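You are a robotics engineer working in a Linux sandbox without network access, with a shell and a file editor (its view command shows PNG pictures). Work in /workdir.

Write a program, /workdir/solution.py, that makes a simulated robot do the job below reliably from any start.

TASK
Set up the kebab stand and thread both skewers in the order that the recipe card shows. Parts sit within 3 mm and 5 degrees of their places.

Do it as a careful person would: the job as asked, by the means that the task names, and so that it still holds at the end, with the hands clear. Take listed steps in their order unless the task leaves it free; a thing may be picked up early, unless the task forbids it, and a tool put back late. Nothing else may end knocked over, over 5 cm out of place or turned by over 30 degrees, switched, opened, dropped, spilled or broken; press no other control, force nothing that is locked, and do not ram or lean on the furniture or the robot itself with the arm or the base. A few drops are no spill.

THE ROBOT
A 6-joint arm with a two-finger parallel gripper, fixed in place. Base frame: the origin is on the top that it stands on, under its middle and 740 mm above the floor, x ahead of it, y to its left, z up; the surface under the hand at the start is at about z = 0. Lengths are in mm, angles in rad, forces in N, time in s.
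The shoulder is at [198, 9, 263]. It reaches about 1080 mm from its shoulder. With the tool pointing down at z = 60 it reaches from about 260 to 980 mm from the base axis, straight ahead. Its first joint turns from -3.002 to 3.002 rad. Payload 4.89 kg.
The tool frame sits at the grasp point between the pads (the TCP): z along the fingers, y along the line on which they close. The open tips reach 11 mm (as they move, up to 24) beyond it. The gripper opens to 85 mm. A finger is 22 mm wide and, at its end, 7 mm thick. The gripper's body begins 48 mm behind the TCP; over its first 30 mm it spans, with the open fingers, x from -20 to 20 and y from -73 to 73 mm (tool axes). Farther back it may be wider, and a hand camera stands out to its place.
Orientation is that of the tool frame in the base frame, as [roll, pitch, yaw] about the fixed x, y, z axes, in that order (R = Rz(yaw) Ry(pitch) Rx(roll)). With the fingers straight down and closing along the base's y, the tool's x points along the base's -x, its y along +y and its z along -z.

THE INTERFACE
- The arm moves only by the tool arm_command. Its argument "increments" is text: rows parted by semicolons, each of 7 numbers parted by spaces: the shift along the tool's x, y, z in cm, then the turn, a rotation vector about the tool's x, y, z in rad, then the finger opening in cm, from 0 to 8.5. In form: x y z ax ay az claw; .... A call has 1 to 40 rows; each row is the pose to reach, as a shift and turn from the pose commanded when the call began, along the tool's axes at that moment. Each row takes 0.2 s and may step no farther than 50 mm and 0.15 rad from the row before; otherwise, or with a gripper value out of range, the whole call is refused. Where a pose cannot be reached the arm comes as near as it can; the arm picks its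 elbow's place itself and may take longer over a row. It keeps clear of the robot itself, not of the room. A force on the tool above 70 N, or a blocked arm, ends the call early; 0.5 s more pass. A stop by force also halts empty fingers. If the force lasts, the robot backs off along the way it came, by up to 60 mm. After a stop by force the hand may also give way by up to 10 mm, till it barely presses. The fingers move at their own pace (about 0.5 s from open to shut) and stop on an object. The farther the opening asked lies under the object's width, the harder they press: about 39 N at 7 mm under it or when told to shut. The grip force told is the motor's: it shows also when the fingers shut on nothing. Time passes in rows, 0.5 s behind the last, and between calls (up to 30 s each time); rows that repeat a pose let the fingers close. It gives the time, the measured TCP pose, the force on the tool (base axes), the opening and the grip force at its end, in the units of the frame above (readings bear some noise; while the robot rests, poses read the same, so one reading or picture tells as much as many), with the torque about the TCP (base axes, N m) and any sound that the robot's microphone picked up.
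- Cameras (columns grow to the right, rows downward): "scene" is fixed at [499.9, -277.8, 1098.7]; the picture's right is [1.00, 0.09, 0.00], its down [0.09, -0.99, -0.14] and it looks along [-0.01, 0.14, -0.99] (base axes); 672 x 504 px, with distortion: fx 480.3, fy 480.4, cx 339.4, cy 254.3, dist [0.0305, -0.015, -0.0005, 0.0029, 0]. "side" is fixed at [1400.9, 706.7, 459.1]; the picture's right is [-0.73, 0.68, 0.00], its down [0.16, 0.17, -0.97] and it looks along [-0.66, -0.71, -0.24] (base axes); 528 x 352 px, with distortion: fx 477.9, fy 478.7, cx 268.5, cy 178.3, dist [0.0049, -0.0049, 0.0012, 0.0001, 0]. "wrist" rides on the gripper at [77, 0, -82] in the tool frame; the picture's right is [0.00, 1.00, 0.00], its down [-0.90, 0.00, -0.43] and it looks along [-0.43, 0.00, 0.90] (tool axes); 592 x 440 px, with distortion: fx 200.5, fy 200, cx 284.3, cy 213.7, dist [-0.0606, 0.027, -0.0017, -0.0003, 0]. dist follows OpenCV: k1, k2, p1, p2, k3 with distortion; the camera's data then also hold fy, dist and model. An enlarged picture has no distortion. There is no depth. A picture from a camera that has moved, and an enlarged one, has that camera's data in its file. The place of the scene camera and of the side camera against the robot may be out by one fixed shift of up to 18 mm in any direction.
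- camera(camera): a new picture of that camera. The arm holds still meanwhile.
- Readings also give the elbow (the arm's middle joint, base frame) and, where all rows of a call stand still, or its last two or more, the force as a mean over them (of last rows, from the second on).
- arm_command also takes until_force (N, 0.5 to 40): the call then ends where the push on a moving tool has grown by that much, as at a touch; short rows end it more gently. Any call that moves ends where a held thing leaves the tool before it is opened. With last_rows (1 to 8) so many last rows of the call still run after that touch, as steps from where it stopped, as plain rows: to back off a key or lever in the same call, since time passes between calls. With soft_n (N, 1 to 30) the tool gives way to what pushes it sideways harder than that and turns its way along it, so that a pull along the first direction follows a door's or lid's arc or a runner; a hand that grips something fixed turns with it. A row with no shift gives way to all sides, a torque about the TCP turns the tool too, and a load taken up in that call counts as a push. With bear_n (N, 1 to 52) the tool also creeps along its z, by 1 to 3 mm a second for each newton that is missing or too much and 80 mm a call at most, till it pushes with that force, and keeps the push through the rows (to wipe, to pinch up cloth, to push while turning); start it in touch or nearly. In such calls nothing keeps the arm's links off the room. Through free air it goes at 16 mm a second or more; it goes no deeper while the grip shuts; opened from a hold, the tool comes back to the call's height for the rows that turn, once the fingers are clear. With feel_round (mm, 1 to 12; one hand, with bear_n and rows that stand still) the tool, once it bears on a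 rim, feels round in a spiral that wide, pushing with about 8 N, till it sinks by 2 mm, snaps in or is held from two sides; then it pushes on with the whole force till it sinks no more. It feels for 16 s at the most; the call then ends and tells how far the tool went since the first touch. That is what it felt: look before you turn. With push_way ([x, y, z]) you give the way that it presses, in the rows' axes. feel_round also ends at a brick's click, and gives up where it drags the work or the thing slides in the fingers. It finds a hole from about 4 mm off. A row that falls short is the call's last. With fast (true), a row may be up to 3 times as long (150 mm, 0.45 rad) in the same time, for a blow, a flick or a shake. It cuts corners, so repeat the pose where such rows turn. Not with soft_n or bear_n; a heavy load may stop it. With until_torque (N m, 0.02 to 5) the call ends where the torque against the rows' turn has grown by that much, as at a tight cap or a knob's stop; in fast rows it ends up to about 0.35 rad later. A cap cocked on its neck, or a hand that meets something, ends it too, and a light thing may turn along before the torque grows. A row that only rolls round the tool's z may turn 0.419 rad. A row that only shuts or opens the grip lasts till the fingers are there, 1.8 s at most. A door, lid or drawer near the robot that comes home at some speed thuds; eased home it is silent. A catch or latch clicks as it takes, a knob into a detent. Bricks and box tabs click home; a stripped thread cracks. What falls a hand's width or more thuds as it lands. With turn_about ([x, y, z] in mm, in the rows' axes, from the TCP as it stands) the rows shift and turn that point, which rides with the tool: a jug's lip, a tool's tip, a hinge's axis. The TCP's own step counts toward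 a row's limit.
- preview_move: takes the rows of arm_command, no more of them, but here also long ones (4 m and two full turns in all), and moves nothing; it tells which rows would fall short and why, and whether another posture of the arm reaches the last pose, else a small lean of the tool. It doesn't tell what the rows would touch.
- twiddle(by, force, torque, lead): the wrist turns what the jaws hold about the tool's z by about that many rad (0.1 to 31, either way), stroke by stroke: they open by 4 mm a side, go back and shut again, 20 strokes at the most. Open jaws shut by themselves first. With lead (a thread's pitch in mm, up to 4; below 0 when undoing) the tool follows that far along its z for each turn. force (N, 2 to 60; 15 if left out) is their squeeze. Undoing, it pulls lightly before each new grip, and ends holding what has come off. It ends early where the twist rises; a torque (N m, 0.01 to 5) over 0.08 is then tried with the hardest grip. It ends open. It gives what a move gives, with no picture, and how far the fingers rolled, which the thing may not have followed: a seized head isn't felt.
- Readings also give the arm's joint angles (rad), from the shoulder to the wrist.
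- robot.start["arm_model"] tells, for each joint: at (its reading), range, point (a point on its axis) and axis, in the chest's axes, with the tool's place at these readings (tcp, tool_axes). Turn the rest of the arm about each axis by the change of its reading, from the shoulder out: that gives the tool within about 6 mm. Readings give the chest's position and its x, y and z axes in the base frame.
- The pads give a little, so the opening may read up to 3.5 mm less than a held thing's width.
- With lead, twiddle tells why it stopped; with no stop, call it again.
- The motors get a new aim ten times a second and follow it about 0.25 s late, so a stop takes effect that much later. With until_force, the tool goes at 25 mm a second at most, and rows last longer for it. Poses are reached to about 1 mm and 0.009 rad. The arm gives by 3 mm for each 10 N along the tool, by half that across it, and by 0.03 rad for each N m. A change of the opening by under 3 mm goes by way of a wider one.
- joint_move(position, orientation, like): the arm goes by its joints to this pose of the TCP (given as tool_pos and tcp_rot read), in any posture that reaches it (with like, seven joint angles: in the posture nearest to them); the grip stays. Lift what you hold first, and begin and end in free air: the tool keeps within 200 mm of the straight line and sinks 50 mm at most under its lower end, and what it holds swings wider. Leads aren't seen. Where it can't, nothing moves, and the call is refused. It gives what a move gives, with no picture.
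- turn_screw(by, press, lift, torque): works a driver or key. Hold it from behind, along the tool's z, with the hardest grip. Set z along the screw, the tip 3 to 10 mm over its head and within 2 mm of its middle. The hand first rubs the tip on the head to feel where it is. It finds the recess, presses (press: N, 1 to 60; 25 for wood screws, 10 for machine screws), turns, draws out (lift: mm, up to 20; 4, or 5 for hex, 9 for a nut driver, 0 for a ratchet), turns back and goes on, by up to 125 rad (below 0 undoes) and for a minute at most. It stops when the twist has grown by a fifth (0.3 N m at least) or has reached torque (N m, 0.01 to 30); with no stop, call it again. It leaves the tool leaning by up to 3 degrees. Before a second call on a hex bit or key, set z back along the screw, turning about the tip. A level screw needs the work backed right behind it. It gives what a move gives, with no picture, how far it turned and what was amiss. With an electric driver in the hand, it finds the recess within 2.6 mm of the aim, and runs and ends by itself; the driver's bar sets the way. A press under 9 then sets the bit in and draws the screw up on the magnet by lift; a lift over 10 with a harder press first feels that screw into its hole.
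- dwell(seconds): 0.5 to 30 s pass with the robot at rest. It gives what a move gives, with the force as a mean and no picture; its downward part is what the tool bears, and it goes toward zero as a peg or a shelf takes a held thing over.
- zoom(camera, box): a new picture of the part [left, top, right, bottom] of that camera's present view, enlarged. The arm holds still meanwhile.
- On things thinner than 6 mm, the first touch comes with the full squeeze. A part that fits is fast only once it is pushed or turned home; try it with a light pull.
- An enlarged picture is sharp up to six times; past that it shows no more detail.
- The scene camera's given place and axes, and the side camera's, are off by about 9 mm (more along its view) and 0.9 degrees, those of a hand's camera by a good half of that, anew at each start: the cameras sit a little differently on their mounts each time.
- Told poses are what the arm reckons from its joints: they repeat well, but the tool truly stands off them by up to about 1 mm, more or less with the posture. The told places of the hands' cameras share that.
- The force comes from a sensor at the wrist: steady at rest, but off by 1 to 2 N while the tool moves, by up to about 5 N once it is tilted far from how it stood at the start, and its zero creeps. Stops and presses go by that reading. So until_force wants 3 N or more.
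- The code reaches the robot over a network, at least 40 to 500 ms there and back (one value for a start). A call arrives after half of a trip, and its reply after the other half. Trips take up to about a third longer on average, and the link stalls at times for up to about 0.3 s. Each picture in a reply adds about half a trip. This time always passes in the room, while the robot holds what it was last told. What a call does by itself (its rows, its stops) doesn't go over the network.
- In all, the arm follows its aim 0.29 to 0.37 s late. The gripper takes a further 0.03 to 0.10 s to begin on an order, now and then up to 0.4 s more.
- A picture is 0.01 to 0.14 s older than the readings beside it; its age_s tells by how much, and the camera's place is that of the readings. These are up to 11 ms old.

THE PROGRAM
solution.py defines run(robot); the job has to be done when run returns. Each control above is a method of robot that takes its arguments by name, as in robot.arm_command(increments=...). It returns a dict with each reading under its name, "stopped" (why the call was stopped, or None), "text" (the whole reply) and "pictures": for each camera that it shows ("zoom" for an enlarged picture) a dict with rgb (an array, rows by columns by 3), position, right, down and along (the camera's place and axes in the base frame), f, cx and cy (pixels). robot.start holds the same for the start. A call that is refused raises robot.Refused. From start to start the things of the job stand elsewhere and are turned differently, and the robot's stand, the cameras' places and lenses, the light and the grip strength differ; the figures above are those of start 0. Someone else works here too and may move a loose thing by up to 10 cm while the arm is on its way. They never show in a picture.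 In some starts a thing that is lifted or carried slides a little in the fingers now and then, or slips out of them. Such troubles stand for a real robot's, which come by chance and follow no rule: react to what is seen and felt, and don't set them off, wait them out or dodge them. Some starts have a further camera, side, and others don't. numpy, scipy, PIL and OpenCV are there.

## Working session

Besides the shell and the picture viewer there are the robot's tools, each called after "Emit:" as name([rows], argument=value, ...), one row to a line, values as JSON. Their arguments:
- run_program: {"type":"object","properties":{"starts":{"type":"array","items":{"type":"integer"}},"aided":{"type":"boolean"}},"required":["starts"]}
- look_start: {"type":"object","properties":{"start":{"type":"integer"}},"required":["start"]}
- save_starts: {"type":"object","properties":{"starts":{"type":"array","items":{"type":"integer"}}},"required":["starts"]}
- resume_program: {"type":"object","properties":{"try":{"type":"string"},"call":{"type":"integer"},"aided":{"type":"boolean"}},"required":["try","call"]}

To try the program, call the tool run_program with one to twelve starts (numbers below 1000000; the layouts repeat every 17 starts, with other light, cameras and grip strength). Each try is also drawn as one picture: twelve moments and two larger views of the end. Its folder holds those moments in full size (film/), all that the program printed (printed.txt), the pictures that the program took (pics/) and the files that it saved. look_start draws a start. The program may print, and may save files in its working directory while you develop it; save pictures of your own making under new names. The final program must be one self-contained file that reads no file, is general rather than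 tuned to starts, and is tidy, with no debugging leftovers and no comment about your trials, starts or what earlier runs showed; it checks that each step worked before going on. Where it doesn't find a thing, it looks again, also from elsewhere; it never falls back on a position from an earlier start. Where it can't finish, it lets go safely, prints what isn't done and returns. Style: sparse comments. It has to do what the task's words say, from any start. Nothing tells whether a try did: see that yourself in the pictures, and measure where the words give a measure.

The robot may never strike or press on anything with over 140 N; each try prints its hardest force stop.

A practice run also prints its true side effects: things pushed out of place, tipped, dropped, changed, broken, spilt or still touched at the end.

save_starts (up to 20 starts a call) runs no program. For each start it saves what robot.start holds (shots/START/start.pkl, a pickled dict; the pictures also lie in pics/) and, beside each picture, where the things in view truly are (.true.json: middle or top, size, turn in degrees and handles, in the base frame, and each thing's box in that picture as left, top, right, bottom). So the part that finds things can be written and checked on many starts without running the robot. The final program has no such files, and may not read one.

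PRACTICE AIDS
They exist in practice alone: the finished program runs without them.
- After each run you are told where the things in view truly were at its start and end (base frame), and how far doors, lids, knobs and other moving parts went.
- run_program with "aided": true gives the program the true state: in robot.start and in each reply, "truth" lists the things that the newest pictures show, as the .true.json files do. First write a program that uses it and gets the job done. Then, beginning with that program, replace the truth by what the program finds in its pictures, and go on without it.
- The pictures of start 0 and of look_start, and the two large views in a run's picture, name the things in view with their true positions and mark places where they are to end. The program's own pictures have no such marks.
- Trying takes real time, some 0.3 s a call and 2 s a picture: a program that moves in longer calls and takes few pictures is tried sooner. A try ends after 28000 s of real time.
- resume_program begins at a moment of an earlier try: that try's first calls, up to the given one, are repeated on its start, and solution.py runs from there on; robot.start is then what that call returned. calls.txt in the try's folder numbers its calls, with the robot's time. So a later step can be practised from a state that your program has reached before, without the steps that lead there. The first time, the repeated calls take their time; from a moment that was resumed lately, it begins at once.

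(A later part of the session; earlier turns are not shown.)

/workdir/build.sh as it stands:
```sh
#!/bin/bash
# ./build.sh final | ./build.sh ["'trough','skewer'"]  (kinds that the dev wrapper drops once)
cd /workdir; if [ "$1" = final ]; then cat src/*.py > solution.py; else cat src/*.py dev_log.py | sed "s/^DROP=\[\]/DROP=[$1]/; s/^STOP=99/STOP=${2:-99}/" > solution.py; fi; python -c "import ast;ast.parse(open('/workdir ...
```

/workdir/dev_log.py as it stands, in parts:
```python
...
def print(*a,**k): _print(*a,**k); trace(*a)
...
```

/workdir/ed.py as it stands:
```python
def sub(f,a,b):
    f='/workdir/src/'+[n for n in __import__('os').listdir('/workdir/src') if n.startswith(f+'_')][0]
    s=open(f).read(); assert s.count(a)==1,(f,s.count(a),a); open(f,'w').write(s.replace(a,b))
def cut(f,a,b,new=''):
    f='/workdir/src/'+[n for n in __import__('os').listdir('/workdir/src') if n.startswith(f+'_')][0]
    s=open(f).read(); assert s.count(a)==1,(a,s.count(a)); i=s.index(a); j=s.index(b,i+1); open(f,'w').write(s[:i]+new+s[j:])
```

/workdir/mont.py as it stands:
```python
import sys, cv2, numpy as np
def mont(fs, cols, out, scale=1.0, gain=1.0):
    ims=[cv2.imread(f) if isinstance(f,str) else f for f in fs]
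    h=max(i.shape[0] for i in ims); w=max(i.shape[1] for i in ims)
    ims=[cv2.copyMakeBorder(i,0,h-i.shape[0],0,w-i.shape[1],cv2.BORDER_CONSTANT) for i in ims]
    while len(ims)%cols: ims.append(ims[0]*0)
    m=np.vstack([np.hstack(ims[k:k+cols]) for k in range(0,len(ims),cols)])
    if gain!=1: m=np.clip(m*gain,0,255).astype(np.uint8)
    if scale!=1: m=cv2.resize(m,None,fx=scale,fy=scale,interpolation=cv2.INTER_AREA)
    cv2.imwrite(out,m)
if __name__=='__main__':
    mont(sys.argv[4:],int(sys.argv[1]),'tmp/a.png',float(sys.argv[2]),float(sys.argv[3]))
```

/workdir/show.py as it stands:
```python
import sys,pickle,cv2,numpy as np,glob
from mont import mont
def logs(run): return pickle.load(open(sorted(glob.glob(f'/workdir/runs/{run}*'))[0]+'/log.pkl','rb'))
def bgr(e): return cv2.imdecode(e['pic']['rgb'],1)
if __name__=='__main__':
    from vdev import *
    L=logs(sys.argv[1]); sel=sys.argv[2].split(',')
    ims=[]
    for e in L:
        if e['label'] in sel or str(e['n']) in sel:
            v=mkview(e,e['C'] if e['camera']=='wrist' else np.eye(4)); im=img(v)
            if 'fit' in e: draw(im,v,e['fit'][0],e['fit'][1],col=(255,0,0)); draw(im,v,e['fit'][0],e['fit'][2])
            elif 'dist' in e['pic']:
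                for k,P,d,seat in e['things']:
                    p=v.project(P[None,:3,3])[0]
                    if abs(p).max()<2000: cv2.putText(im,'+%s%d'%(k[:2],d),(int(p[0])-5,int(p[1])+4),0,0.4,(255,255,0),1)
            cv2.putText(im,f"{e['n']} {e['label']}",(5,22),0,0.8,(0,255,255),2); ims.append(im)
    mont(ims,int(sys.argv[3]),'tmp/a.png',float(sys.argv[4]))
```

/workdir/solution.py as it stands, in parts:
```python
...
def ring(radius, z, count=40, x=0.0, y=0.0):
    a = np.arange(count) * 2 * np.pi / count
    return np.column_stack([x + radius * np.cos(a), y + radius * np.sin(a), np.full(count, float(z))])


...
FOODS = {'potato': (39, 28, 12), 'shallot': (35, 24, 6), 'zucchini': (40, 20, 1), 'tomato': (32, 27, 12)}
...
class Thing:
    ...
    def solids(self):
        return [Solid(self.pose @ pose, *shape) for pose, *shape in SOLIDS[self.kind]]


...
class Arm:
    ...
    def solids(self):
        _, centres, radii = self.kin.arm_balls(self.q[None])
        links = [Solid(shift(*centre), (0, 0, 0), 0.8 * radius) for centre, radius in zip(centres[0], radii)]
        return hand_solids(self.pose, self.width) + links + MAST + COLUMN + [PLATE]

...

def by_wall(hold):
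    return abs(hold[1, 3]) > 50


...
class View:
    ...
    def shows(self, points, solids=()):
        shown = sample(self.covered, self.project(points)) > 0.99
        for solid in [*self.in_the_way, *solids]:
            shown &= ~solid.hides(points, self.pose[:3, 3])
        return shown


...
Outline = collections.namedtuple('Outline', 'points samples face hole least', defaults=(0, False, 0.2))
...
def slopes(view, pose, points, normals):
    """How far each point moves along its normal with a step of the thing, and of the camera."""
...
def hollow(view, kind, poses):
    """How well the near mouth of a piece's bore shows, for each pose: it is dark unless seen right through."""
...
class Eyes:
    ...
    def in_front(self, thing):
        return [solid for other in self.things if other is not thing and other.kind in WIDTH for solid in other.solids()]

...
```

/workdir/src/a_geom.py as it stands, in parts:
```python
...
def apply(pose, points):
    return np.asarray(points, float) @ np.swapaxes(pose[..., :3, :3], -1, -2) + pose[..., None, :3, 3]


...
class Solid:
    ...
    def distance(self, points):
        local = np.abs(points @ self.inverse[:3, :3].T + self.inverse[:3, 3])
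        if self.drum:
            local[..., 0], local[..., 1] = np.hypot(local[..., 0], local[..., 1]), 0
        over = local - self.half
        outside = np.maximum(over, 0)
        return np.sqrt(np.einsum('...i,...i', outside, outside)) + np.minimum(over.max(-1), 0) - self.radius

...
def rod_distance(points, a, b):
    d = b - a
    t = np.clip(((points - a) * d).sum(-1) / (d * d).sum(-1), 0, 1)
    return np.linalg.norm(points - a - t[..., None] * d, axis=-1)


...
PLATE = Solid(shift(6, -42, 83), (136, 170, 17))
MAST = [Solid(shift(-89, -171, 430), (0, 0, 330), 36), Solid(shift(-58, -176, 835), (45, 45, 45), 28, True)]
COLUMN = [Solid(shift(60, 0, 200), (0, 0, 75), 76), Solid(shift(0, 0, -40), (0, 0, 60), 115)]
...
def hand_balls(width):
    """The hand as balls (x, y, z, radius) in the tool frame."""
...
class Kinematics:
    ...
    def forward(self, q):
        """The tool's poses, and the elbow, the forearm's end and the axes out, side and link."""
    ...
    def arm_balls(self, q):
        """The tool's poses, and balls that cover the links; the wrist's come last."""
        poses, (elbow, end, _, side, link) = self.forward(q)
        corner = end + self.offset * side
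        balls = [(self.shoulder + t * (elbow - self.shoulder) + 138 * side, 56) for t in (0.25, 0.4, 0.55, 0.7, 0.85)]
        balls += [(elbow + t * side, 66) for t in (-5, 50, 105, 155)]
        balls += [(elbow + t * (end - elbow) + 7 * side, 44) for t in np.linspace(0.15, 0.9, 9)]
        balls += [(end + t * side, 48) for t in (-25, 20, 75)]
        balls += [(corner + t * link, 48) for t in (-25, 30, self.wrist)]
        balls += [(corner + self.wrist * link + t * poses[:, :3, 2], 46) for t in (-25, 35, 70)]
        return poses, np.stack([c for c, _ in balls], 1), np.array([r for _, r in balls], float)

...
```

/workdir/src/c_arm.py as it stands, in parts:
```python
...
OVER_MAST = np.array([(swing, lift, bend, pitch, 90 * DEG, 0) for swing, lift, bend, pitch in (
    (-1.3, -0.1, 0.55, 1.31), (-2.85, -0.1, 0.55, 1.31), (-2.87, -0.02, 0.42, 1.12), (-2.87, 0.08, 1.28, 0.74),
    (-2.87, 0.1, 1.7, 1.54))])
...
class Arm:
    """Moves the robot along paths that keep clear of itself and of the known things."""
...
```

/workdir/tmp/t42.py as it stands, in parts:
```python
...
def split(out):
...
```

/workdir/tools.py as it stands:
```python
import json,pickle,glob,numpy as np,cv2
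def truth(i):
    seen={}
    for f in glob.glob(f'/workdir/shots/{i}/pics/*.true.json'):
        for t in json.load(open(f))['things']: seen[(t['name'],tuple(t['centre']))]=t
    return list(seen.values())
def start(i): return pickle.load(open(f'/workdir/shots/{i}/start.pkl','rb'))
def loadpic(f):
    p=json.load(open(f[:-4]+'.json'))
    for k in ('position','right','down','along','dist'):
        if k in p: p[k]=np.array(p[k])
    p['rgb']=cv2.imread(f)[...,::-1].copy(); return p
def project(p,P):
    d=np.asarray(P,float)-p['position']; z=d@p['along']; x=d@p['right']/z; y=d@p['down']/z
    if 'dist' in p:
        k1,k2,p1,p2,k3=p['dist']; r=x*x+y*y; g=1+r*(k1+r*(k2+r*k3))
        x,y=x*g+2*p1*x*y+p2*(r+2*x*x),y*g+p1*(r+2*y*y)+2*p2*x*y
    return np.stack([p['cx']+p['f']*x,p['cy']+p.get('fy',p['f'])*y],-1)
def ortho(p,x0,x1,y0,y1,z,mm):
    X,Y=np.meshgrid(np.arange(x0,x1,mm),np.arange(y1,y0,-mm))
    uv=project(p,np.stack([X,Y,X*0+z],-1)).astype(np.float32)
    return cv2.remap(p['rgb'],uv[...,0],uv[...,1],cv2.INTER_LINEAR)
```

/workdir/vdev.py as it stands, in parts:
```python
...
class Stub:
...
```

Emit:
run_program(starts=[61,78], aided=true)

```text
start 61: the program ran to its end; ended at 532 s after 291 calls; force stops 0; side effects: none; picture: runs/040_start61/film.png
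truly, at the start (base frame, mm): iron kebab stand middle [147.0, -284.0, 18.0], turned 140.0 degrees; drip trough middle [-82.0, -353.0, 9.0], turned 43.0 degrees; steel skewer middle [-164.0, -242.0, 77.0], turned 133.0 degrees; baby potato middle [34.0, -616.0, 14.0], turned 125.0 degrees; shallot chunk middle [82.0, -573.0, 12.0], turned -68.0 degrees; zucchini round middle [121.0, -660.0, 20.0], turned 70.0 degrees; cherry tomato middle [231.0, -818.0, 14.0], turned -101.0 degrees; steel skewer middle [-223.0, -296.0, 77.0], turned 133.0 degrees; baby potato middle [299.0, -619.0, 24.0], turned -32.0 degrees; shallot chunk middle [45.0, -504.0, 12.0], turned 92.0 degrees; zucchini round middle [334.0, -566.0, 20.0], turned 51.0 degrees; cherry tomato middle [79.0, -403.0, 14.0], turned 52.0 degrees
truly, at the end (base frame, mm): iron kebab stand middle [147.0, -284.0, 18.0], turned 140.0 degrees; drip trough middle [147.0, -285.0, 21.0], turned -40.0 degrees; steel skewer middle [108.0, -251.0, 87.0], turned 113.0 degrees; baby potato middle [109.0, -251.0, 53.0], turned 32.0 degrees; shallot chunk middle [184.0, -316.0, 79.0], turned -127.0 degrees; zucchini round middle [108.0, -251.0, 101.0], turned -50.0 degrees; cherry tomato middle [109.0, -252.0, 125.0], turned 180.0 degrees; steel skewer middle [185.0, -317.0, 87.0], turned -179.0 degrees; baby potato middle [185.0, -316.0, 53.0], turned -39.0 degrees; shallot chunk middle [109.0, -252.0, 79.0], turned 27.0 degrees; zucchini round middle [185.0, -317.0, 101.0], turned 32.0 degrees; cherry tomato middle [185.0, -317.0, 125.0], turned 36.0 degrees; skewer holder middle [-194.0, -269.0, 13.0], turned 133.0 degrees
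 #45 inspect_stand stand FAIL 0.00/0 moved [0. 0. 0.] lean 0 err [1.8 0.4 0. ] tilt 0 
 #53 inspect_stand stand FAIL 0.00/0 moved [0. 0. 0.] lean 0 err [1.9 0.5 0. ] tilt 0 
   #128 preview: row 1 (row 1: the arm would meet the robot's body; short by 20.0 mm and  q [-2.23, -0.57, 2.56, 1.67, 1.27, -2.36]
   #129 preview: row 2.. (row 2: the arm would meet the robot's body; short by 11.0 mm an q [-2.27, -0.58, 2.56, 1.81, 1.29, -2.09]
   #130 preview: row 1.. (row 1: the arm would meet the robot's body; short by 27.0 mm an q [-2.3, -0.6, 2.5, 1.65, 1.25, -2.42]
   #131 preview: row 2.. (row 2: the arm would meet the robot's body; short by 9.0 mm and q [-2.28, -0.58, 2.56, 1.64, 1.26, -2.1]
   #132 preview: row 6.. (row 6: the arm would meet the robot's body; short by 7.0 mm and q [-2.29, -0.59, 2.55, 1.66, 1.27, -1.61]
   #133 preview: row 1.. (row 1: the arm would meet the robot's body; short by 7.0 mm and q [-2.34, -0.56, 2.57, 1.69, 1.24, -2.26]
potato: the arm cannot get there
   #134 preview: row 1.. (row 1: the arm would meet the robot's body; short by 13.0 mm an q [-2.37, -0.6, 2.53, 1.67, 1.28, -2.35]
real 719 calls 291

start 78: the program ran to its end; ended at 604 s after 271 calls; force stops 0; side effects: none; picture: runs/040_start78/film.png
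truly, at the start (base frame, mm): iron kebab stand middle [147.0, -284.0, 18.0], turned 140.0 degrees; drip trough middle [-82.0, -353.0, 9.0], turned 43.0 degrees; steel skewer middle [-164.0, -242.0, 77.0], turned 133.0 degrees; baby potato middle [34.0, -616.0, 14.0], turned 125.0 degrees; shallot chunk middle [82.0, -573.0, 12.0], turned -68.0 degrees; zucchini round middle [121.0, -660.0, 20.0], turned 70.0 degrees; cherry tomato middle [231.0, -818.0, 14.0], turned -101.0 degrees; steel skewer middle [-223.0, -296.0, 77.0], turned 133.0 degrees; baby potato middle [299.0, -619.0, 24.0], turned -32.0 degrees; shallot chunk middle [45.0, -504.0, 12.0], turned 92.0 degrees; zucchini round middle [335.0, -566.0, 20.0], turned 51.0 degrees; cherry tomato middle [79.0, -403.0, 14.0], turned 52.0 degrees
truly, at the end (base frame, mm): iron kebab stand middle [147.0, -284.0, 18.0], turned 140.0 degrees; drip trough middle [147.0, -284.0, 21.0], turned -41.0 degrees; steel skewer middle [109.0, -252.0, 87.0], turned -129.0 degrees; baby potato middle [109.0, -253.0, 53.0], turned -10.0 degrees; shallot chunk middle [184.0, -317.0, 79.0], turned -118.0 degrees; zucchini round middle [109.0, -251.0, 101.0], turned -39.0 degrees; cherry tomato middle [109.0, -252.0, 125.0], turned 114.0 degrees; steel skewer middle [185.0, -316.0, 87.0], turned -178.0 degrees; baby potato middle [185.0, -317.0, 53.0], turned -5.0 degrees; shallot chunk middle [109.0, -252.0, 79.0], turned 28.0 degrees; zucchini round middle [184.0, -316.0, 101.0], turned 13.0 degrees; cherry tomato middle [185.0, -316.0, 125.0], turned 27.0 degrees; skewer holder middle [-194.0, -270.0, 13.0], turned 132.0 degrees
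real 749 calls 271
```

```bash
cd /workdir; ls runs/035*/ ; cat > tmp/t51.py <<'E'
import sys; sys.path.insert(0,'/workdir')
from vdev import *
from tools import start
rob=Stub(); rob.start=start(10); arm=Arm(rob,[]); kin=arm.kin
Q=np.array([[-2.23,-0.57,2.56,1.67,1.27,-2.36],[-2.27,-0.58,2.56,1.81,1.29,-2.09],[-2.3,-0.6,2.5,1.65,1.25,-2.42],[-2.28,-0.58,2.56,1.64,1.26,-2.1],[-2.29,-0.59,2.55,1.66,1.27,-1.61],[-2.34,-0.56,2.57,1.69,1.24,-2.26],[-2.37,-0.6,2.53,1.67,1.28,-2.35]])
names=['up']*5+['elb']*4+['fore']*9+['end']*3+['corner']*3+['w3']*3
def parts(q,w):
    P,c,r=kin.arm_balls(q[None]); b=hand_balls(w); h=apply(P,b[:,:3]); C=np.concatenate([c,h],1)[0]; R=np.r_[r,b[:,3]]; N=names+['hand']*len(b)
    _,(elbow,end,out,side,link)=kin.forward(q[None]); o=[]
    for nm,d,lo in (('mast',MAST[0].distance(C),0),('head',MAST[1].distance(C),0),('plate',PLATE.distance(C),0),('col',COLUMN[0].distance(C),18),('sh',rod_distance(C,kin.shoulder-5*side,kin.shoulder+160*side)-80,18),('upper',rod_distance(C,kin.shoulder+138*side,elbow+138*side)-58,18)):
        d=(d-R)[lo:]; k=d.argmin(); o.append('%s-%s%d %.0f'%(nm,N[k+lo],k+lo,d[k]))
    return ' | '.join(o),P[0,:3,3].round()
for q in Q: print(*parts(q,39))
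L=logs('040_start61')
for e in L:
    if 118<e['n']<150: print(e['n'],e['label'],e['q'],*parts(e['q'],e['width']))
E
python tmp/t51.py; sed -n 120,142p runs/040_start61/calls.txt | tr '\n' ';'
```

```text
calls.txt
film
film.png
pics
prev.pkl
printed.txt
solution.py
mast-end18 14 | head-fore15 244 | plate-hand32 86 | col-hand45 103 | sh-hand44 33 | upper-hand44 57 [ 130. -245.  211.]
mast-end18 18 | head-fore15 245 | plate-hand32 98 | col-end19 103 | sh-hand45 53 | upper-hand45 76 [  94. -272.  217.]
mast-end19 13 | head-fore16 226 | plate-hand32 117 | col-hand45 118 | sh-hand44 53 | upper-hand44 77 [ 103. -268.  240.]
mast-end19 18 | head-fore15 245 | plate-hand31 91 | col-end19 103 | sh-hand44 22 | upper-hand44 47 [ 124. -245.  212.]
mast-end19 18 | head-fore16 242 | plate-hand51 99 | col-hand72 101 | sh-hand44 28 | upper-hand44 57 [ 114. -251.  217.]
mast-end19 14 | head-fore15 246 | plate-hand32 86 | col-end19 100 | sh-hand44 31 | upper-hand45 56 [ 107. -257.  208.]
mast-end19 15 | head-fore16 236 | plate-hand32 103 | col-hand45 109 | sh-hand44 43 | upper-hand44 67 [  84. -260.  226.]
119 inspect_stand [-2.37 -0.52  2.64  1.8   1.26 -2.4 ] mast-end19 19 | head-fore14 260 | plate-hand32 58 | col-end19 73 | sh-hand45 31 | upper-hand45 53 [ 100. -250.  177.]
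127 sits [-2.38 -0.59  2.57  1.65  1.25 -2.42] mast-end19 19 | head-fore16 248 | plate-hand32 87 | col-end19 100 | sh-hand45 30 | upper-hand45 52 [ 100. -251.  211.]
137 take [-1.42  0.63  1.67  2.29  1.57  0.5 ] mast-elb5 95 | head-elb5 126 | plate-up0 201 | col-corner21 416 | sh-corner21 397 | upper-corner21 264 [ 289. -614.  105.]
138 inspect [-1.42  0.63  1.67  2.29  1.57  0.5 ] mast-elb5 95 | head-elb5 126 | plate-up0 201 | col-corner21 416 | sh-corner21 397 | upper-corner21 264 [ 289. -614.  105.]
141 inspect [-1.41  0.76  1.66  2.42  1.57  0.51] mast-elb5 123 | head-elb5 171 | plate-up0 193 | col-corner21 419 | sh-corner21 398 | upper-corner21 266 [ 298. -620.   36.]
144 inspect_load [-1.41  0.67  1.65  2.32  1.57  0.51] mast-elb5 106 | head-elb5 141 | plate-up0 199 | col-corner21 421 | sh-corner21 401 | upper-corner21 265 [ 298. -619.   86.]
146 inspect_load [-1.6  -0.23  2.46  2.22  1.57  0.33] mast-end18 41 | head-elb5 181 | plate-hand52 114 | col-end19 146 | sh-corner21 129 | upper-corner21 118 [ 185. -317.  195.]
147 inspect_stand [-1.6  -0.23  2.46  2.22  1.57  0.33] mast-end18 41 | head-elb5 181 | plate-hand52 114 | col-end19 146 | sh-corner21 129 | upper-corner21 118 [ 185. -317.  195.]
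120 245.2 s preview_move;121 246.0 s arm_command;122 246.1 s preview_move;123 248.2 s arm_command;124 249.5 s arm_command;125 249.6 s preview_move;126 251.1 s arm_command;127 251.1 s zoom;128 258.5 s preview_move;129 259.7 s preview_move;130 260.1 s preview_move;131 260.6 s preview_move;132 261.6 s preview_move;133 263.0 s preview_move;134 270.7 s preview_move;135 271.9 s preview_move;136 277.0 s arm_command;137 277.1 s camera;138 277.7 s zoom;139 280.3 s arm_command;140 283.0 s arm_command;141 283.1 s zoom;142 284.9 s arm_command;
```

```bash
cd /workdir; cat >> tmp/t51.py <<'E'
print('-----')
import glob
def per(q):
    P,c,r=kin.arm_balls(q); d=MAST[0].distance(c)-r
    return {n:d[:,[i for i,m in enumerate(names) if m==n]].min(1) for n in dict.fromkeys(names)}
q=np.vstack([np.linspace(a,b,20) for a,b in zip(OVER_MAST,OVER_MAST[1:])]); print('chain',{k:round(v.min()) for k,v in per(q).items()})
for d in sorted(glob.glob('runs/03[289]_*')+glob.glob('runs/040*')):
    L=logs(d.split('/')[1]); q=np.array([e['q'] for e in L]); p=per(q)
    if min(v.min() for v in p.values())<40: print(d,{k:round(v.min()) for k,v in p.items()})
E
python tmp/t51.py | sed -n '/-----/,$p'
```

```text
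-----
chain {'up': 62, 'elb': 46, 'fore': 38, 'end': 132, 'corner': 110, 'w3': 173}
runs/032_start51 {'up': 240, 'elb': 86, 'fore': 74, 'end': 33, 'corner': 193, 'w3': 209}
runs/032_start52 {'up': 183, 'elb': 40, 'fore': 43, 'end': 49, 'corner': 179, 'w3': 225}
runs/032_start59 {'up': 249, 'elb': 96, 'fore': 69, 'end': 28, 'corner': 187, 'w3': 191}
runs/032_start60 {'up': 80, 'elb': 29, 'fore': 71, 'end': 264, 'corner': 272, 'w3': 390}
runs/032_start62 {'up': 158, 'elb': 15, 'fore': 20, 'end': 14, 'corner': 147, 'w3': 153}
runs/032_start63 {'up': 245, 'elb': 92, 'fore': 76, 'end': 39, 'corner': 198, 'w3': 221}
runs/038_start10 {'up': 49, 'elb': 1, 'fore': 9, 'end': 23, 'corner': -1, 'w3': 45}
runs/039_start27 {'up': 27, 'elb': 6, 'fore': 10, 'end': 12, 'corner': 3, 'w3': 42}
runs/039_start44 {'up': 49, 'elb': 5, 'fore': 9, 'end': 21, 'corner': -1, 'w3': 36}
runs/039_start61 {'up': 50, 'elb': 5, 'fore': 11, 'end': 24, 'corner': 0, 'w3': 87}
runs/040_start61 {'up': 50, 'elb': 4, 'fore': 10, 'end': 13, 'corner': 0, 'w3': 24}
runs/040_start78 {'up': 50, 'elb': 5, 'fore': 11, 'end': 12, 'corner': 2, 'w3': 91}
```

```bash
cd /workdir; cat > tmp/t52.py <<'E'
exec(open('tmp/t51.py').read().split('for q in Q')[0])
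import glob
def show(q,tag):
    P,c,r=kin.arm_balls(q[None]); d=MAST[0].distance(c[0])-r; print(tag,q,'fore',d[16:18].round(),'end',d[18:21].round(),'z %.0f'%c[0,19,2],'dir',(c[0,19,:2]-[-89,-171]).round())
for q in Q: show(q,'REFUSED')
for d in sorted(glob.glob('runs/0[123]*')+glob.glob('runs/040*')):
    try: L=logs(d.split('/')[1]); q=np.unique(np.round([e['q'] for e in L],2),axis=0)
    except Exception: continue
    P,c,r=kin.arm_balls(q); gp=(MAST[0].distance(c)-r)[:,18:21].min(1)
    for k in np.argsort(gp)[:2]:
        if gp[k]<24: show(q[k],d[5:])
E
python tmp/t52.py
```

```text
REFUSED [-2.23 -0.57  2.56  1.67  1.27 -2.36] fore [88. 55.] end [14. 19. 48.] z 461 dir [86. 57.]
REFUSED [-2.27 -0.58  2.56  1.81  1.29 -2.09] fore [90. 56.] end [18. 19. 43.] z 463 dir [83. 61.]
REFUSED [-2.3  -0.6   2.5   1.65  1.25 -2.42] fore [88. 53.] end [16. 13. 36.] z 487 dir [77. 60.]
REFUSED [-2.28 -0.58  2.56  1.64  1.26 -2.1 ] fore [90. 56.] end [19. 18. 42.] z 463 dir [82. 62.]
REFUSED [-2.29 -0.59  2.55  1.66  1.27 -1.61] fore [91. 57.] end [20. 18. 41.] z 468 dir [81. 63.]
REFUSED [-2.34 -0.56  2.57  1.69  1.24 -2.26] fore [86. 53.] end [20. 14. 32.] z 457 dir [74. 64.]
REFUSED [-2.37 -0.6   2.53  1.67  1.28 -2.35] fore [91. 56.] end [24. 15. 30.] z 476 dir [72. 68.]
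013_start28 [-1.87  0.09  2.4   2.24  2.38  1.89] fore [22. 29.] end [12. 47. 97.] z 375 dir [ 87. -99.]
013_start28 [-1.85  0.01  2.33  1.95  2.08  2.26] fore [26. 36.] end [ 23.  57. 105.] z 416 dir [  89. -109.]
018_start28 [-1.87  0.09  2.4   2.26  2.38  1.89] fore [22. 29.] end [12. 47. 97.] z 375 dir [ 87. -99.]
018_start28 [-1.87  0.31  2.44  2.51  2.38  1.9 ] fore [28. 34.] end [14. 49. 98.] z 306 dir [  86. -102.]
019_start45 [-1.87  0.1   2.39  2.24  2.38  1.91] fore [23. 31.] end [15. 50. 98.] z 374 dir [  86. -103.]
019_start45 [-1.86  0.31  2.44  2.5   2.38  1.91] fore [30. 37.] end [ 17.  51. 100.] z 306 dir [  89. -103.]
028_start11 [-1.87  0.15  2.41  2.31  2.38  1.91] fore [23. 31.] end [14. 49. 98.] z 356 dir [  86. -101.]
028_start11 [-1.87  0.31  2.44  2.49  2.38  1.92] fore [28. 34.] end [14. 49. 98.] z 306 dir [  86. -102.]
029_start3 [-1.74  0.05  2.69  2.24  1.25  0.52] fore [54. 50.] end [ 11.  55. 110.] z 327 dir [139.  -4.]
029_start3 [-1.74 -0.05  2.67  2.12  1.25  0.52] fore [58. 51.] end [ 11.  55. 110.] z 348 dir [139.  -4.]
032_start62 [-1.87  0.15  2.41  2.31  2.38  1.9 ] fore [23. 31.] end [14. 49. 98.] z 356 dir [  86. -101.]
032_start62 [-1.86  0.09  2.39  2.24  2.38  1.9 ] fore [24. 32.] end [ 16.  51. 100.] z 377 dir [  89. -102.]
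038_start10 [-1.73 -0.2   2.36  1.79  1.76  2.7 ] fore [48. 48.] end [ 23.  64. 117.] z 462 dir [130. -71.]
038_start10 [-2.79 -0.01  2.26  1.83  1.5  -2.98] fore [31. 45.] end [85. 51. 24.] z 442 dir [-126.   49.]
039_start27 [-1.73 -0.34  2.5   1.99  1.76 -0.83] fore [66. 53.] end [ 11.  56. 111.] z 446 dir [140. -14.]
039_start27 [-1.72 -0.35  2.46  1.92  1.76 -0.82] fore [65. 53.] end [ 13.  58. 113.] z 461 dir [140. -21.]
039_start44 [-2.33 -0.52  2.65  1.84  1.28 -2.36] fore [90. 59.] end [27. 22. 40.] z 424 dir [80. 69.]
039_start44 [-1.71 -0.47  2.54  2.03  1.78 -1.34] fore [88. 70.] end [ 22.  65. 118.] z 454 dir [148.  18.]
040_start61 [-1.72 -0.34  2.45  1.92  1.77 -0.82] fore [63. 52.] end [ 13.  58. 113.] z 463 dir [140. -25.]
040_start61 [-1.71 -0.33  2.48  1.97  1.77 -0.81] fore [65. 55.] end [ 15.  60. 115.] z 451 dir [142. -20.]
040_start78 [-1.72 -0.35  2.46  1.92  1.75 -0.82] fore [65. 53.] end [ 13.  58. 113.] z 461 dir [140. -21.]
040_start78 [-1.72 -0.33  2.49  1.98  1.76 -0.82] fore [65. 54.] end [ 13.  58. 113.] z 447 dir [141. -18.]
```

```bash
cd /workdir; python - <<'E'
from ed import *
sub('c','''        balls += [(end + t * side, 48) for t in (-25, 20, 75)]
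''','''        balls += [(end + t * side, radius) for t, radius in ((-25, 48), (20, 68), (75, 48))]
''')
E
(python plantest2.py 10 0 1 2 3 4 5 6 > tmp/p1.txt 2>&1 &) ; python plantest2.py 7 8 9 11 12 13 14 15 16 > tmp/p2.txt 2>&1; sleep 15; cat tmp/p1.txt tmp/p2.txt | cut -c1-175
```

```text
10 tr c43 t44|sk c24 t10 rrt FAR|sk c27 t24 rrt FAR|po c7 t0 rrt|po c7 t30|sh c5 t15|sh c6 t30|zu c4 t0|zu c8 t15|to c4 t15|to c8 t15 76s
0 tr c5 t0|sk c4 t0|sk c4 t10 rrt|po c2 t0|po c4 t0|sh c4 t0|sh c6 t0|zu c3 t0|zu c10 t15 rrt|to c3 t0|to c5 t0 30s
1 tr c5 t12|sk c3 t0|sk c4 t10|po c4 t0|po c5 t0|sh c4 t0|sh c7 t0|zu c3 t0|zu c5 t0|to c2 t0|to c3 t0 24s
2 tr c5 t0|sk c5 t10|sk c7 t36 rrt|po c3 t0|po c3 t0|sh c3 t0|sh c4 t0|zu c5 t15|zu c6 t0|to c2 t0|to c6 t0 35s
3 tr c6 t12|sk c6 t24|sk c6 t24 rrt|po c3 t0|po c5 t0|sh c3 t0|sh c3 t0|zu c4 t0|zu c7 t0|to c5 t0|to c8 t15 38s
4 tr c4 t0|sk c3 t0|sk c4 t12 rrt|po c3 t0|po c7 t0 rrt|sh c4 t0|sh c6 t0|zu c3 t0|zu c6 t0|to c2 t0|to c5 t0 31s
5 tr c8 t24|sk c7 t24|sk c7 t12 rrt|po c3 t0|po c3 t0|sh c5 t0|sh c6 t15|zu c3 t0|zu c7 t0|to c2 t0|to c6 t15 36s
6 tr c6 t0|sk c5 t10|sk c6 t24 rrt|po c4 t0|po c6 t0|sh c4 t0|sh c4 t0|zu c4 t0|zu c6 t0|to c6 t15|to c6 t0 39s
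7 tr c5 t0|sk c7 t24|sk c8 t36 rrt|po c3 t0|po c2 t0|sh c3 t0|sh c5 t0|zu c2 t0|zu c4 t0|to c2 t0|to c7 t15 30s
8 tr c5 t0|sk c5 t10|sk c6 t24 rrt|po c5 t0|po c8 t15|sh c4 t0|sh c6 t0|zu c7 t0|zu c8 t15|to c3 t0|to c2 t0 36s
9 tr c4 t0|sk c6 t24 rrt|sk c6 t12 rrt|po c3 t0|po c7 t15|sh c3 t0|sh c14 t60|zu c4 t0|zu c8 t15|to c2 t0|to c7 t15 47s
11 tr c7 t12|sk c7 t36|sk c9 t48|po c4 t15|po c6 t15|sh c3 t0|sh c4 t0|zu c4 t0|zu c6 t15|to c2 t0|to c3 t15 42s
12 tr c5 t0|sk c5 t0|sk c8 t10 rrt|po c3 t0|po c6 t15|sh c3 t0|sh c6 t0|zu c3 t0|zu c7 t0|to c2 t0|to c2 t0 34s
13 tr c5 t0|sk c6 t10|sk c8 t24 rrt|po c3 t0|po c4 t0|sh c3 t0|sh c7 t15|zu c3 t0|zu c3 t0|to c3 t0|to c4 t0 28s
14 tr c6 t0|sk c4 t0|sk c4 t0 rrt|po c2 t0|po c8 t15|sh c4 t0|sh c4 t0|zu c3 t0|zu c3 t0|to c2 t0|to c6 t0 27s
15 tr c8 t0|sk c6 t24|sk c7 t36 rrt|po c2 t0|po c5 t0|sh c2 t0|sh c5 t0|zu c3 t0|zu c3 t0|to c2 t0|to c5 t15 27s
16 tr c5 t0|sk c6 t10|sk c5 t12 rrt|po c3 t0|po c4 t0|sh c5 t0|sh c6 t0|zu c6 t0|zu c7 t0|to c2 t0|to c6 t0 28sTraceback (most recent call last):
  File "<stdin>", line 2, in <module>
  File "/workdir/ed.py", line 3, in sub
    s=open(f).read(); assert s.count(a)==1,(f,s.count(a),a); open(f,'w').write(s.replace(a,b))
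                             ^^^^^^^^^^^^^
AssertionError: ('/workdir/src/c_arm.py', 0, '        balls += [(end + t * side, 48) for t in (-25, 20, 75)]\n')
```

```bash
cd /workdir; python - <<'E'
from ed import *
sub('a','''        balls += [(end + t * side, 48) for t in (-25, 20, 75)]
''','''        balls += [(end + t * side, radius) for t, radius in ((-25, 48), (20, 68), (75, 48))]
''')
E
grep -n "(20, 68)" src/*.py; cat tmp/p1.txt tmp/p2.txt | sed 's/ [0-9]*s$//' > tmp/p_old.txt
python plantest2.py 10 0 1 2 3 4 5 6 > tmp/p1.txt 2>&1 & python plantest2.py 7 8 9 11 12 13 14 15 16 > tmp/p2.txt 2>&1; wait; cat tmp/p1.txt tmp/p2.txt | sed 's/ [0-9]*s$//' | diff - tmp/p_old.txt | grep '^<'
```

```text
src/a_geom.py:226:        balls += [(end + t * side, radius) for t, radius in ((-25, 48), (20, 68), (75, 48))]
< 10 tr c43 t44|sk c24 t10 rrt FAR|sk c27 t24 rrt FAR|po c4 t0|po c7 t15|sh c6 t15|sh c7 t30|zu c4 t0|zu c8 t15|to c4 t15|to c8 t15
```

```bash
cd /workdir; ./build.sh final; cp -r src old/src_ctx8b; cat src/gs_stray.py; python - <<'E'
import ast,re,collections
s=open('solution.py').read(); t=ast.parse(s)
names=set()
for n in ast.walk(t):
    if isinstance(n,(ast.FunctionDef,ast.ClassDef)): names.add(n.name)
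for n in t.body:
    if isinstance(n,ast.Assign):
        for x in ast.walk(n.targets[0]):
            if isinstance(x,ast.Name): names.add(x.id)
print('used once:',[n for n in names if len(re.findall(r'\b'+n+r'\b',s))<2])
print('longest lines',sorted(map(len,s.split('\n')))[-8:]); print([l for l in s.split('\n') if 'print(' in l or 'open(' in l or 'truth' in l])
print([l.strip() for l in s.split('\n') if l.strip().startswith('#') and '-----' not in l])
E
awk 'length>128{print NR": "$0}' solution.py
```

```text
1652 solution.py


# ---------------------------------------------------------------- finding a skewer that has fallen

def on_edges(view, pixels, normals):
    """How well an edge runs through each pixel, from 0 to 1."""
    normals = np.broadcast_to(normals, pixels.shape).reshape(-1, 2)
    offsets, strengths = edges(view, pixels.reshape(-1, 2), normals, np.zeros(len(normals), bool), 2)
    return (strengths * np.exp(-0.5 * (offsets / 1.5) ** 2)).max(1).reshape(pixels.shape[:-1])


def on_strips(view, pixels, far):
    """How well each row of pixels runs between two edges that are as far apart as a rod's."""
    normals = unit(pixels[:, -1:] - pixels[:, :1])[..., ::-1] * [1, -1]
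    return np.sqrt(np.prod([on_edges(view, pixels + side * view.f / far * normals, normals) for side in (2.5, -2.5)], 0))


def strips(view, far):
    """The middle lines of narrow strips in a view, each as two rays."""
    green, red, blue = cv2.split(view.colour)
    layers = [np.clip(128 + gain * (layer - np.median(layer)), 0, 255) for gain, layer in ((90, green), (200, blue - red))]
    found = [cv2.createLineSegmentDetector().detect(layer.astype(np.uint8))[0] for layer in layers]
    ends = np.vstack([np.zeros((1, 1, 4))] + [lines for lines in found if lines is not None]).reshape(-1, 2, 2)
    ends = ends[np.argsort(-np.linalg.norm(ends[:, 1] - ends[:, 0], axis=1))[:250]]
    across = unit(ends[:, 1:] - ends[:, :1])[..., ::-1] * [1, -1] * 2.5 * view.f / far
    ends = np.vstack([ends + across, ends - across])
    ends = ends[np.argsort(-on_strips(view, np.linspace(ends[:, 0], ends[:, 1], 8, axis=1), far).mean(1))[:100]]
    return np.dstack([(ends - view.centre) / view.f, np.ones(ends.shape[:2])]) @ view.pose[:3, :3].T


def room_at(points, solids):
    return np.min([points[..., 2]] + [solid.distance(points) for solid in solids], 0)


def rod_lines(views, middle, solids):
    """Poses in the middle of what looks like a free rod in all views, the likeliest first."""
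    def support(points):
        shown = [on_strips(view, view.project(points), np.linalg.norm(points - view.pose[:3, 3], axis=2, keepdims=True))
                 for view in views]
        return np.mean(shown, 0) * np.clip(room_at(points, solids) / 5, 0, 1)

    seen, ends = [(view.pose[:3, 3], strips(view, np.linalg.norm(view.pose[:3, 3] - middle))) for view in views], []
    for (eye, rays), (other_eye, other_rays) in itertools.combinations(seen, 2):
        planes = np.cross(other_rays[:, 0], other_rays[:, 1])
        far = (planes @ (other_eye - eye))[:, None, None] / (np.einsum('pk,sek->pse', planes, rays) + 1e-12)
        ends.append((eye + far[..., None] * rays).reshape(-1, 2, 3))
    ends = np.vstack(ends)
    ends = ends[(np.abs(ends - middle - 80 * UP) < [250, 250, 80]).all((1, 2))]
    ends = ends[np.linalg.norm(ends[:, 1] - ends[:, 0], axis=1) < TIP + FOOT]
    if not len(ends):
        return []
    ends = ends[np.argsort(-support(np.linspace(ends[:, 0], ends[:, 1], 4, axis=1)).mean(1))[:300]]
    axes = unit(ends[:, 1] - ends[:, 0])
    points = ends.mean(1)[:, None] + np.arange(-128, 129, 4)[:, None] * axes[:, None]
    windows = ndimage.uniform_filter1d(support(points), 35, mode='constant')
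    lines = []
    for k in np.argsort(-windows.max(1)):
        pose = along_axis(points[k, windows[k].argmax()], axes[k])
        if all(np.abs(apply(np.linalg.inv(other) @ pose, [-50 * UP, 50 * UP])[:, :2]).max() > 4 for other in lines):
            lines.append(pose)
    return lines


def fit_along(views, pose, others):
    """The best fit of a skewer along the pose's z, either way round."""
    pivots = [pose @ turn(flip) @ shift(z=along) for flip in (0, np.pi) for along in range(-32, 33, 8)]
    fits = [Fit(views, 'skewer', pivot @ shift(z=(FOOT - TIP) / 2), (1.5, 1.5, 3, 0.02, 0.02, 0.001), others, pivot)
            for pivot in pivots]
    return max(fits, key=lambda fit: fit.score)
used once: ['run']
longest lines [128, 129, 129, 129, 134, 135, 135, 153]
["                print(f'{seat.kind}: {trouble}')", '            print(trouble)', "        print('Not done:', ', '.join(seat.kind for seat in job.open))"]
['# Width, height and radius of the edges.', '# A piece of food has its origin in its middle, a skewer under its disc, the card under its front edge', '# and any other thing under its middle. The last solid of the card is the wall behind it.', '# The wrist gets behind the mast only over its head.', "# The hull of some points. It may be the rim of a dark hole, and may show only while the thing's upper or", '# lower face is turned at least so far toward the camera.', '# Ranges of log green, log red/green and log blue/green, less those of the table.', "# For each kind: the search's step, the turns to try, and which colour what share of some points should show."]
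268:     **{kind: [(np.eye(4), np.array([width, width, height]) / 2 - edge, edge, True)] for kind, (width, height, edge) in FOODS.items()},
670:     'stand': [Outline(block(100.2, 50.2, 0, STAND_TOP, 4), 150)] + [Outline(ring(4.2, SOCKET_TOP, x=x), 16, 1, True) for x in SOCKETS],
750:             slope = np.vstack([slopes(view, pivot, apply(local, p), n)[0] for view, p, n in zip(views, points, normals)]) * doubt
821:     merits = [fit.evidence + 18 * (fit is first) for fit in fits] + 25 * hollow(view, kind, np.array([fit.pose for fit in fits]))
953:             return np.minimum((ndimage.grey_closing(self.colour[..., 0], 9) - ndimage.minimum_filter(self.colour[..., 0], 9)) / 0.4, 1)
1167:         view.in_the_way += [solid for thing in taken if thing.kind != 'trough' or thing.seat is None for solid in thing.solids()]
1187:                 if thing is not keep and not thing.fallen and -600 < sight[2] < -np.hypot(*sight[:2]) and view.shows(around, self.in_front(thing)).all():
```

```bash
cd /workdir; python - <<'E'
from ed import *
sub('b','''edge, edge, True)] for kind, (width, height, edge) in FOODS.items()},''','''edge, edge, True)]
       for kind, (width, height, edge) in FOODS.items()},''')
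sub('f','''STAND_TOP, 4), 150)] + [Outline(ring(4.2''','''STAND_TOP, 4), 150)]
             + [Outline(ring(4.2''')
sub('f','''np.vstack([slopes(view, pivot, apply(local, p), n)[0] for view, p, n in zip(views, points, normals)]) * doubt''','''np.vstack([slopes(view, pivot, apply(local, p), n)[0]
                               for view, p, n in zip(views, points, normals)]) * doubt''')
sub('f','''    merits = [fit.evidence + 18 * (fit is first) for fit in fits] + 25 * hollow(view, kind, np.array([fit.pose for fit in fits]))
''','''    bores = hollow(view, kind, np.array([fit.pose for fit in fits]))
    merits = [fit.evidence + 18 * (fit is first) for fit in fits] + 25 * bores
''')
sub('g','''            return np.minimum((ndimage.grey_closing(self.colour[..., 0], 9) - ndimage.minimum_filter(self.colour[..., 0], 9)) / 0.4, 1)
''','''            green = self.colour[..., 0]
            return np.minimum((ndimage.grey_closing(green, 9) - ndimage.minimum_filter(green, 9)) / 0.4, 1)
''')
sub('h','''if thing.kind != 'trough' or thing.seat is None for solid in thing.solids()]''','''if thing.kind != 'trough' or thing.seat is None
                            for solid in thing.solids()]''')
sub('h','''                if thing is not keep and not thing.fallen and -600 < sight[2] < -np.hypot(*sight[:2]) and view.shows(around, self.in_front(thing)).all():
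''','''                plain = -600 < sight[2] < -np.hypot(*sight[:2]) and view.shows(around, self.in_front(thing)).all()
                if plain and thing is not keep and not thing.fallen:
''')
sub('d','''def by_wall(hold):
    return''','''def by_wall(hold):
    """Whether this is the pinch of a trough's end wall, which serves where the hand cannot span it."""
    return''')
E
./build.sh final; cp -r src old/src_ctx8c; cp solution.py old/solution_final_041.py
```

```text
1660 solution.py
```

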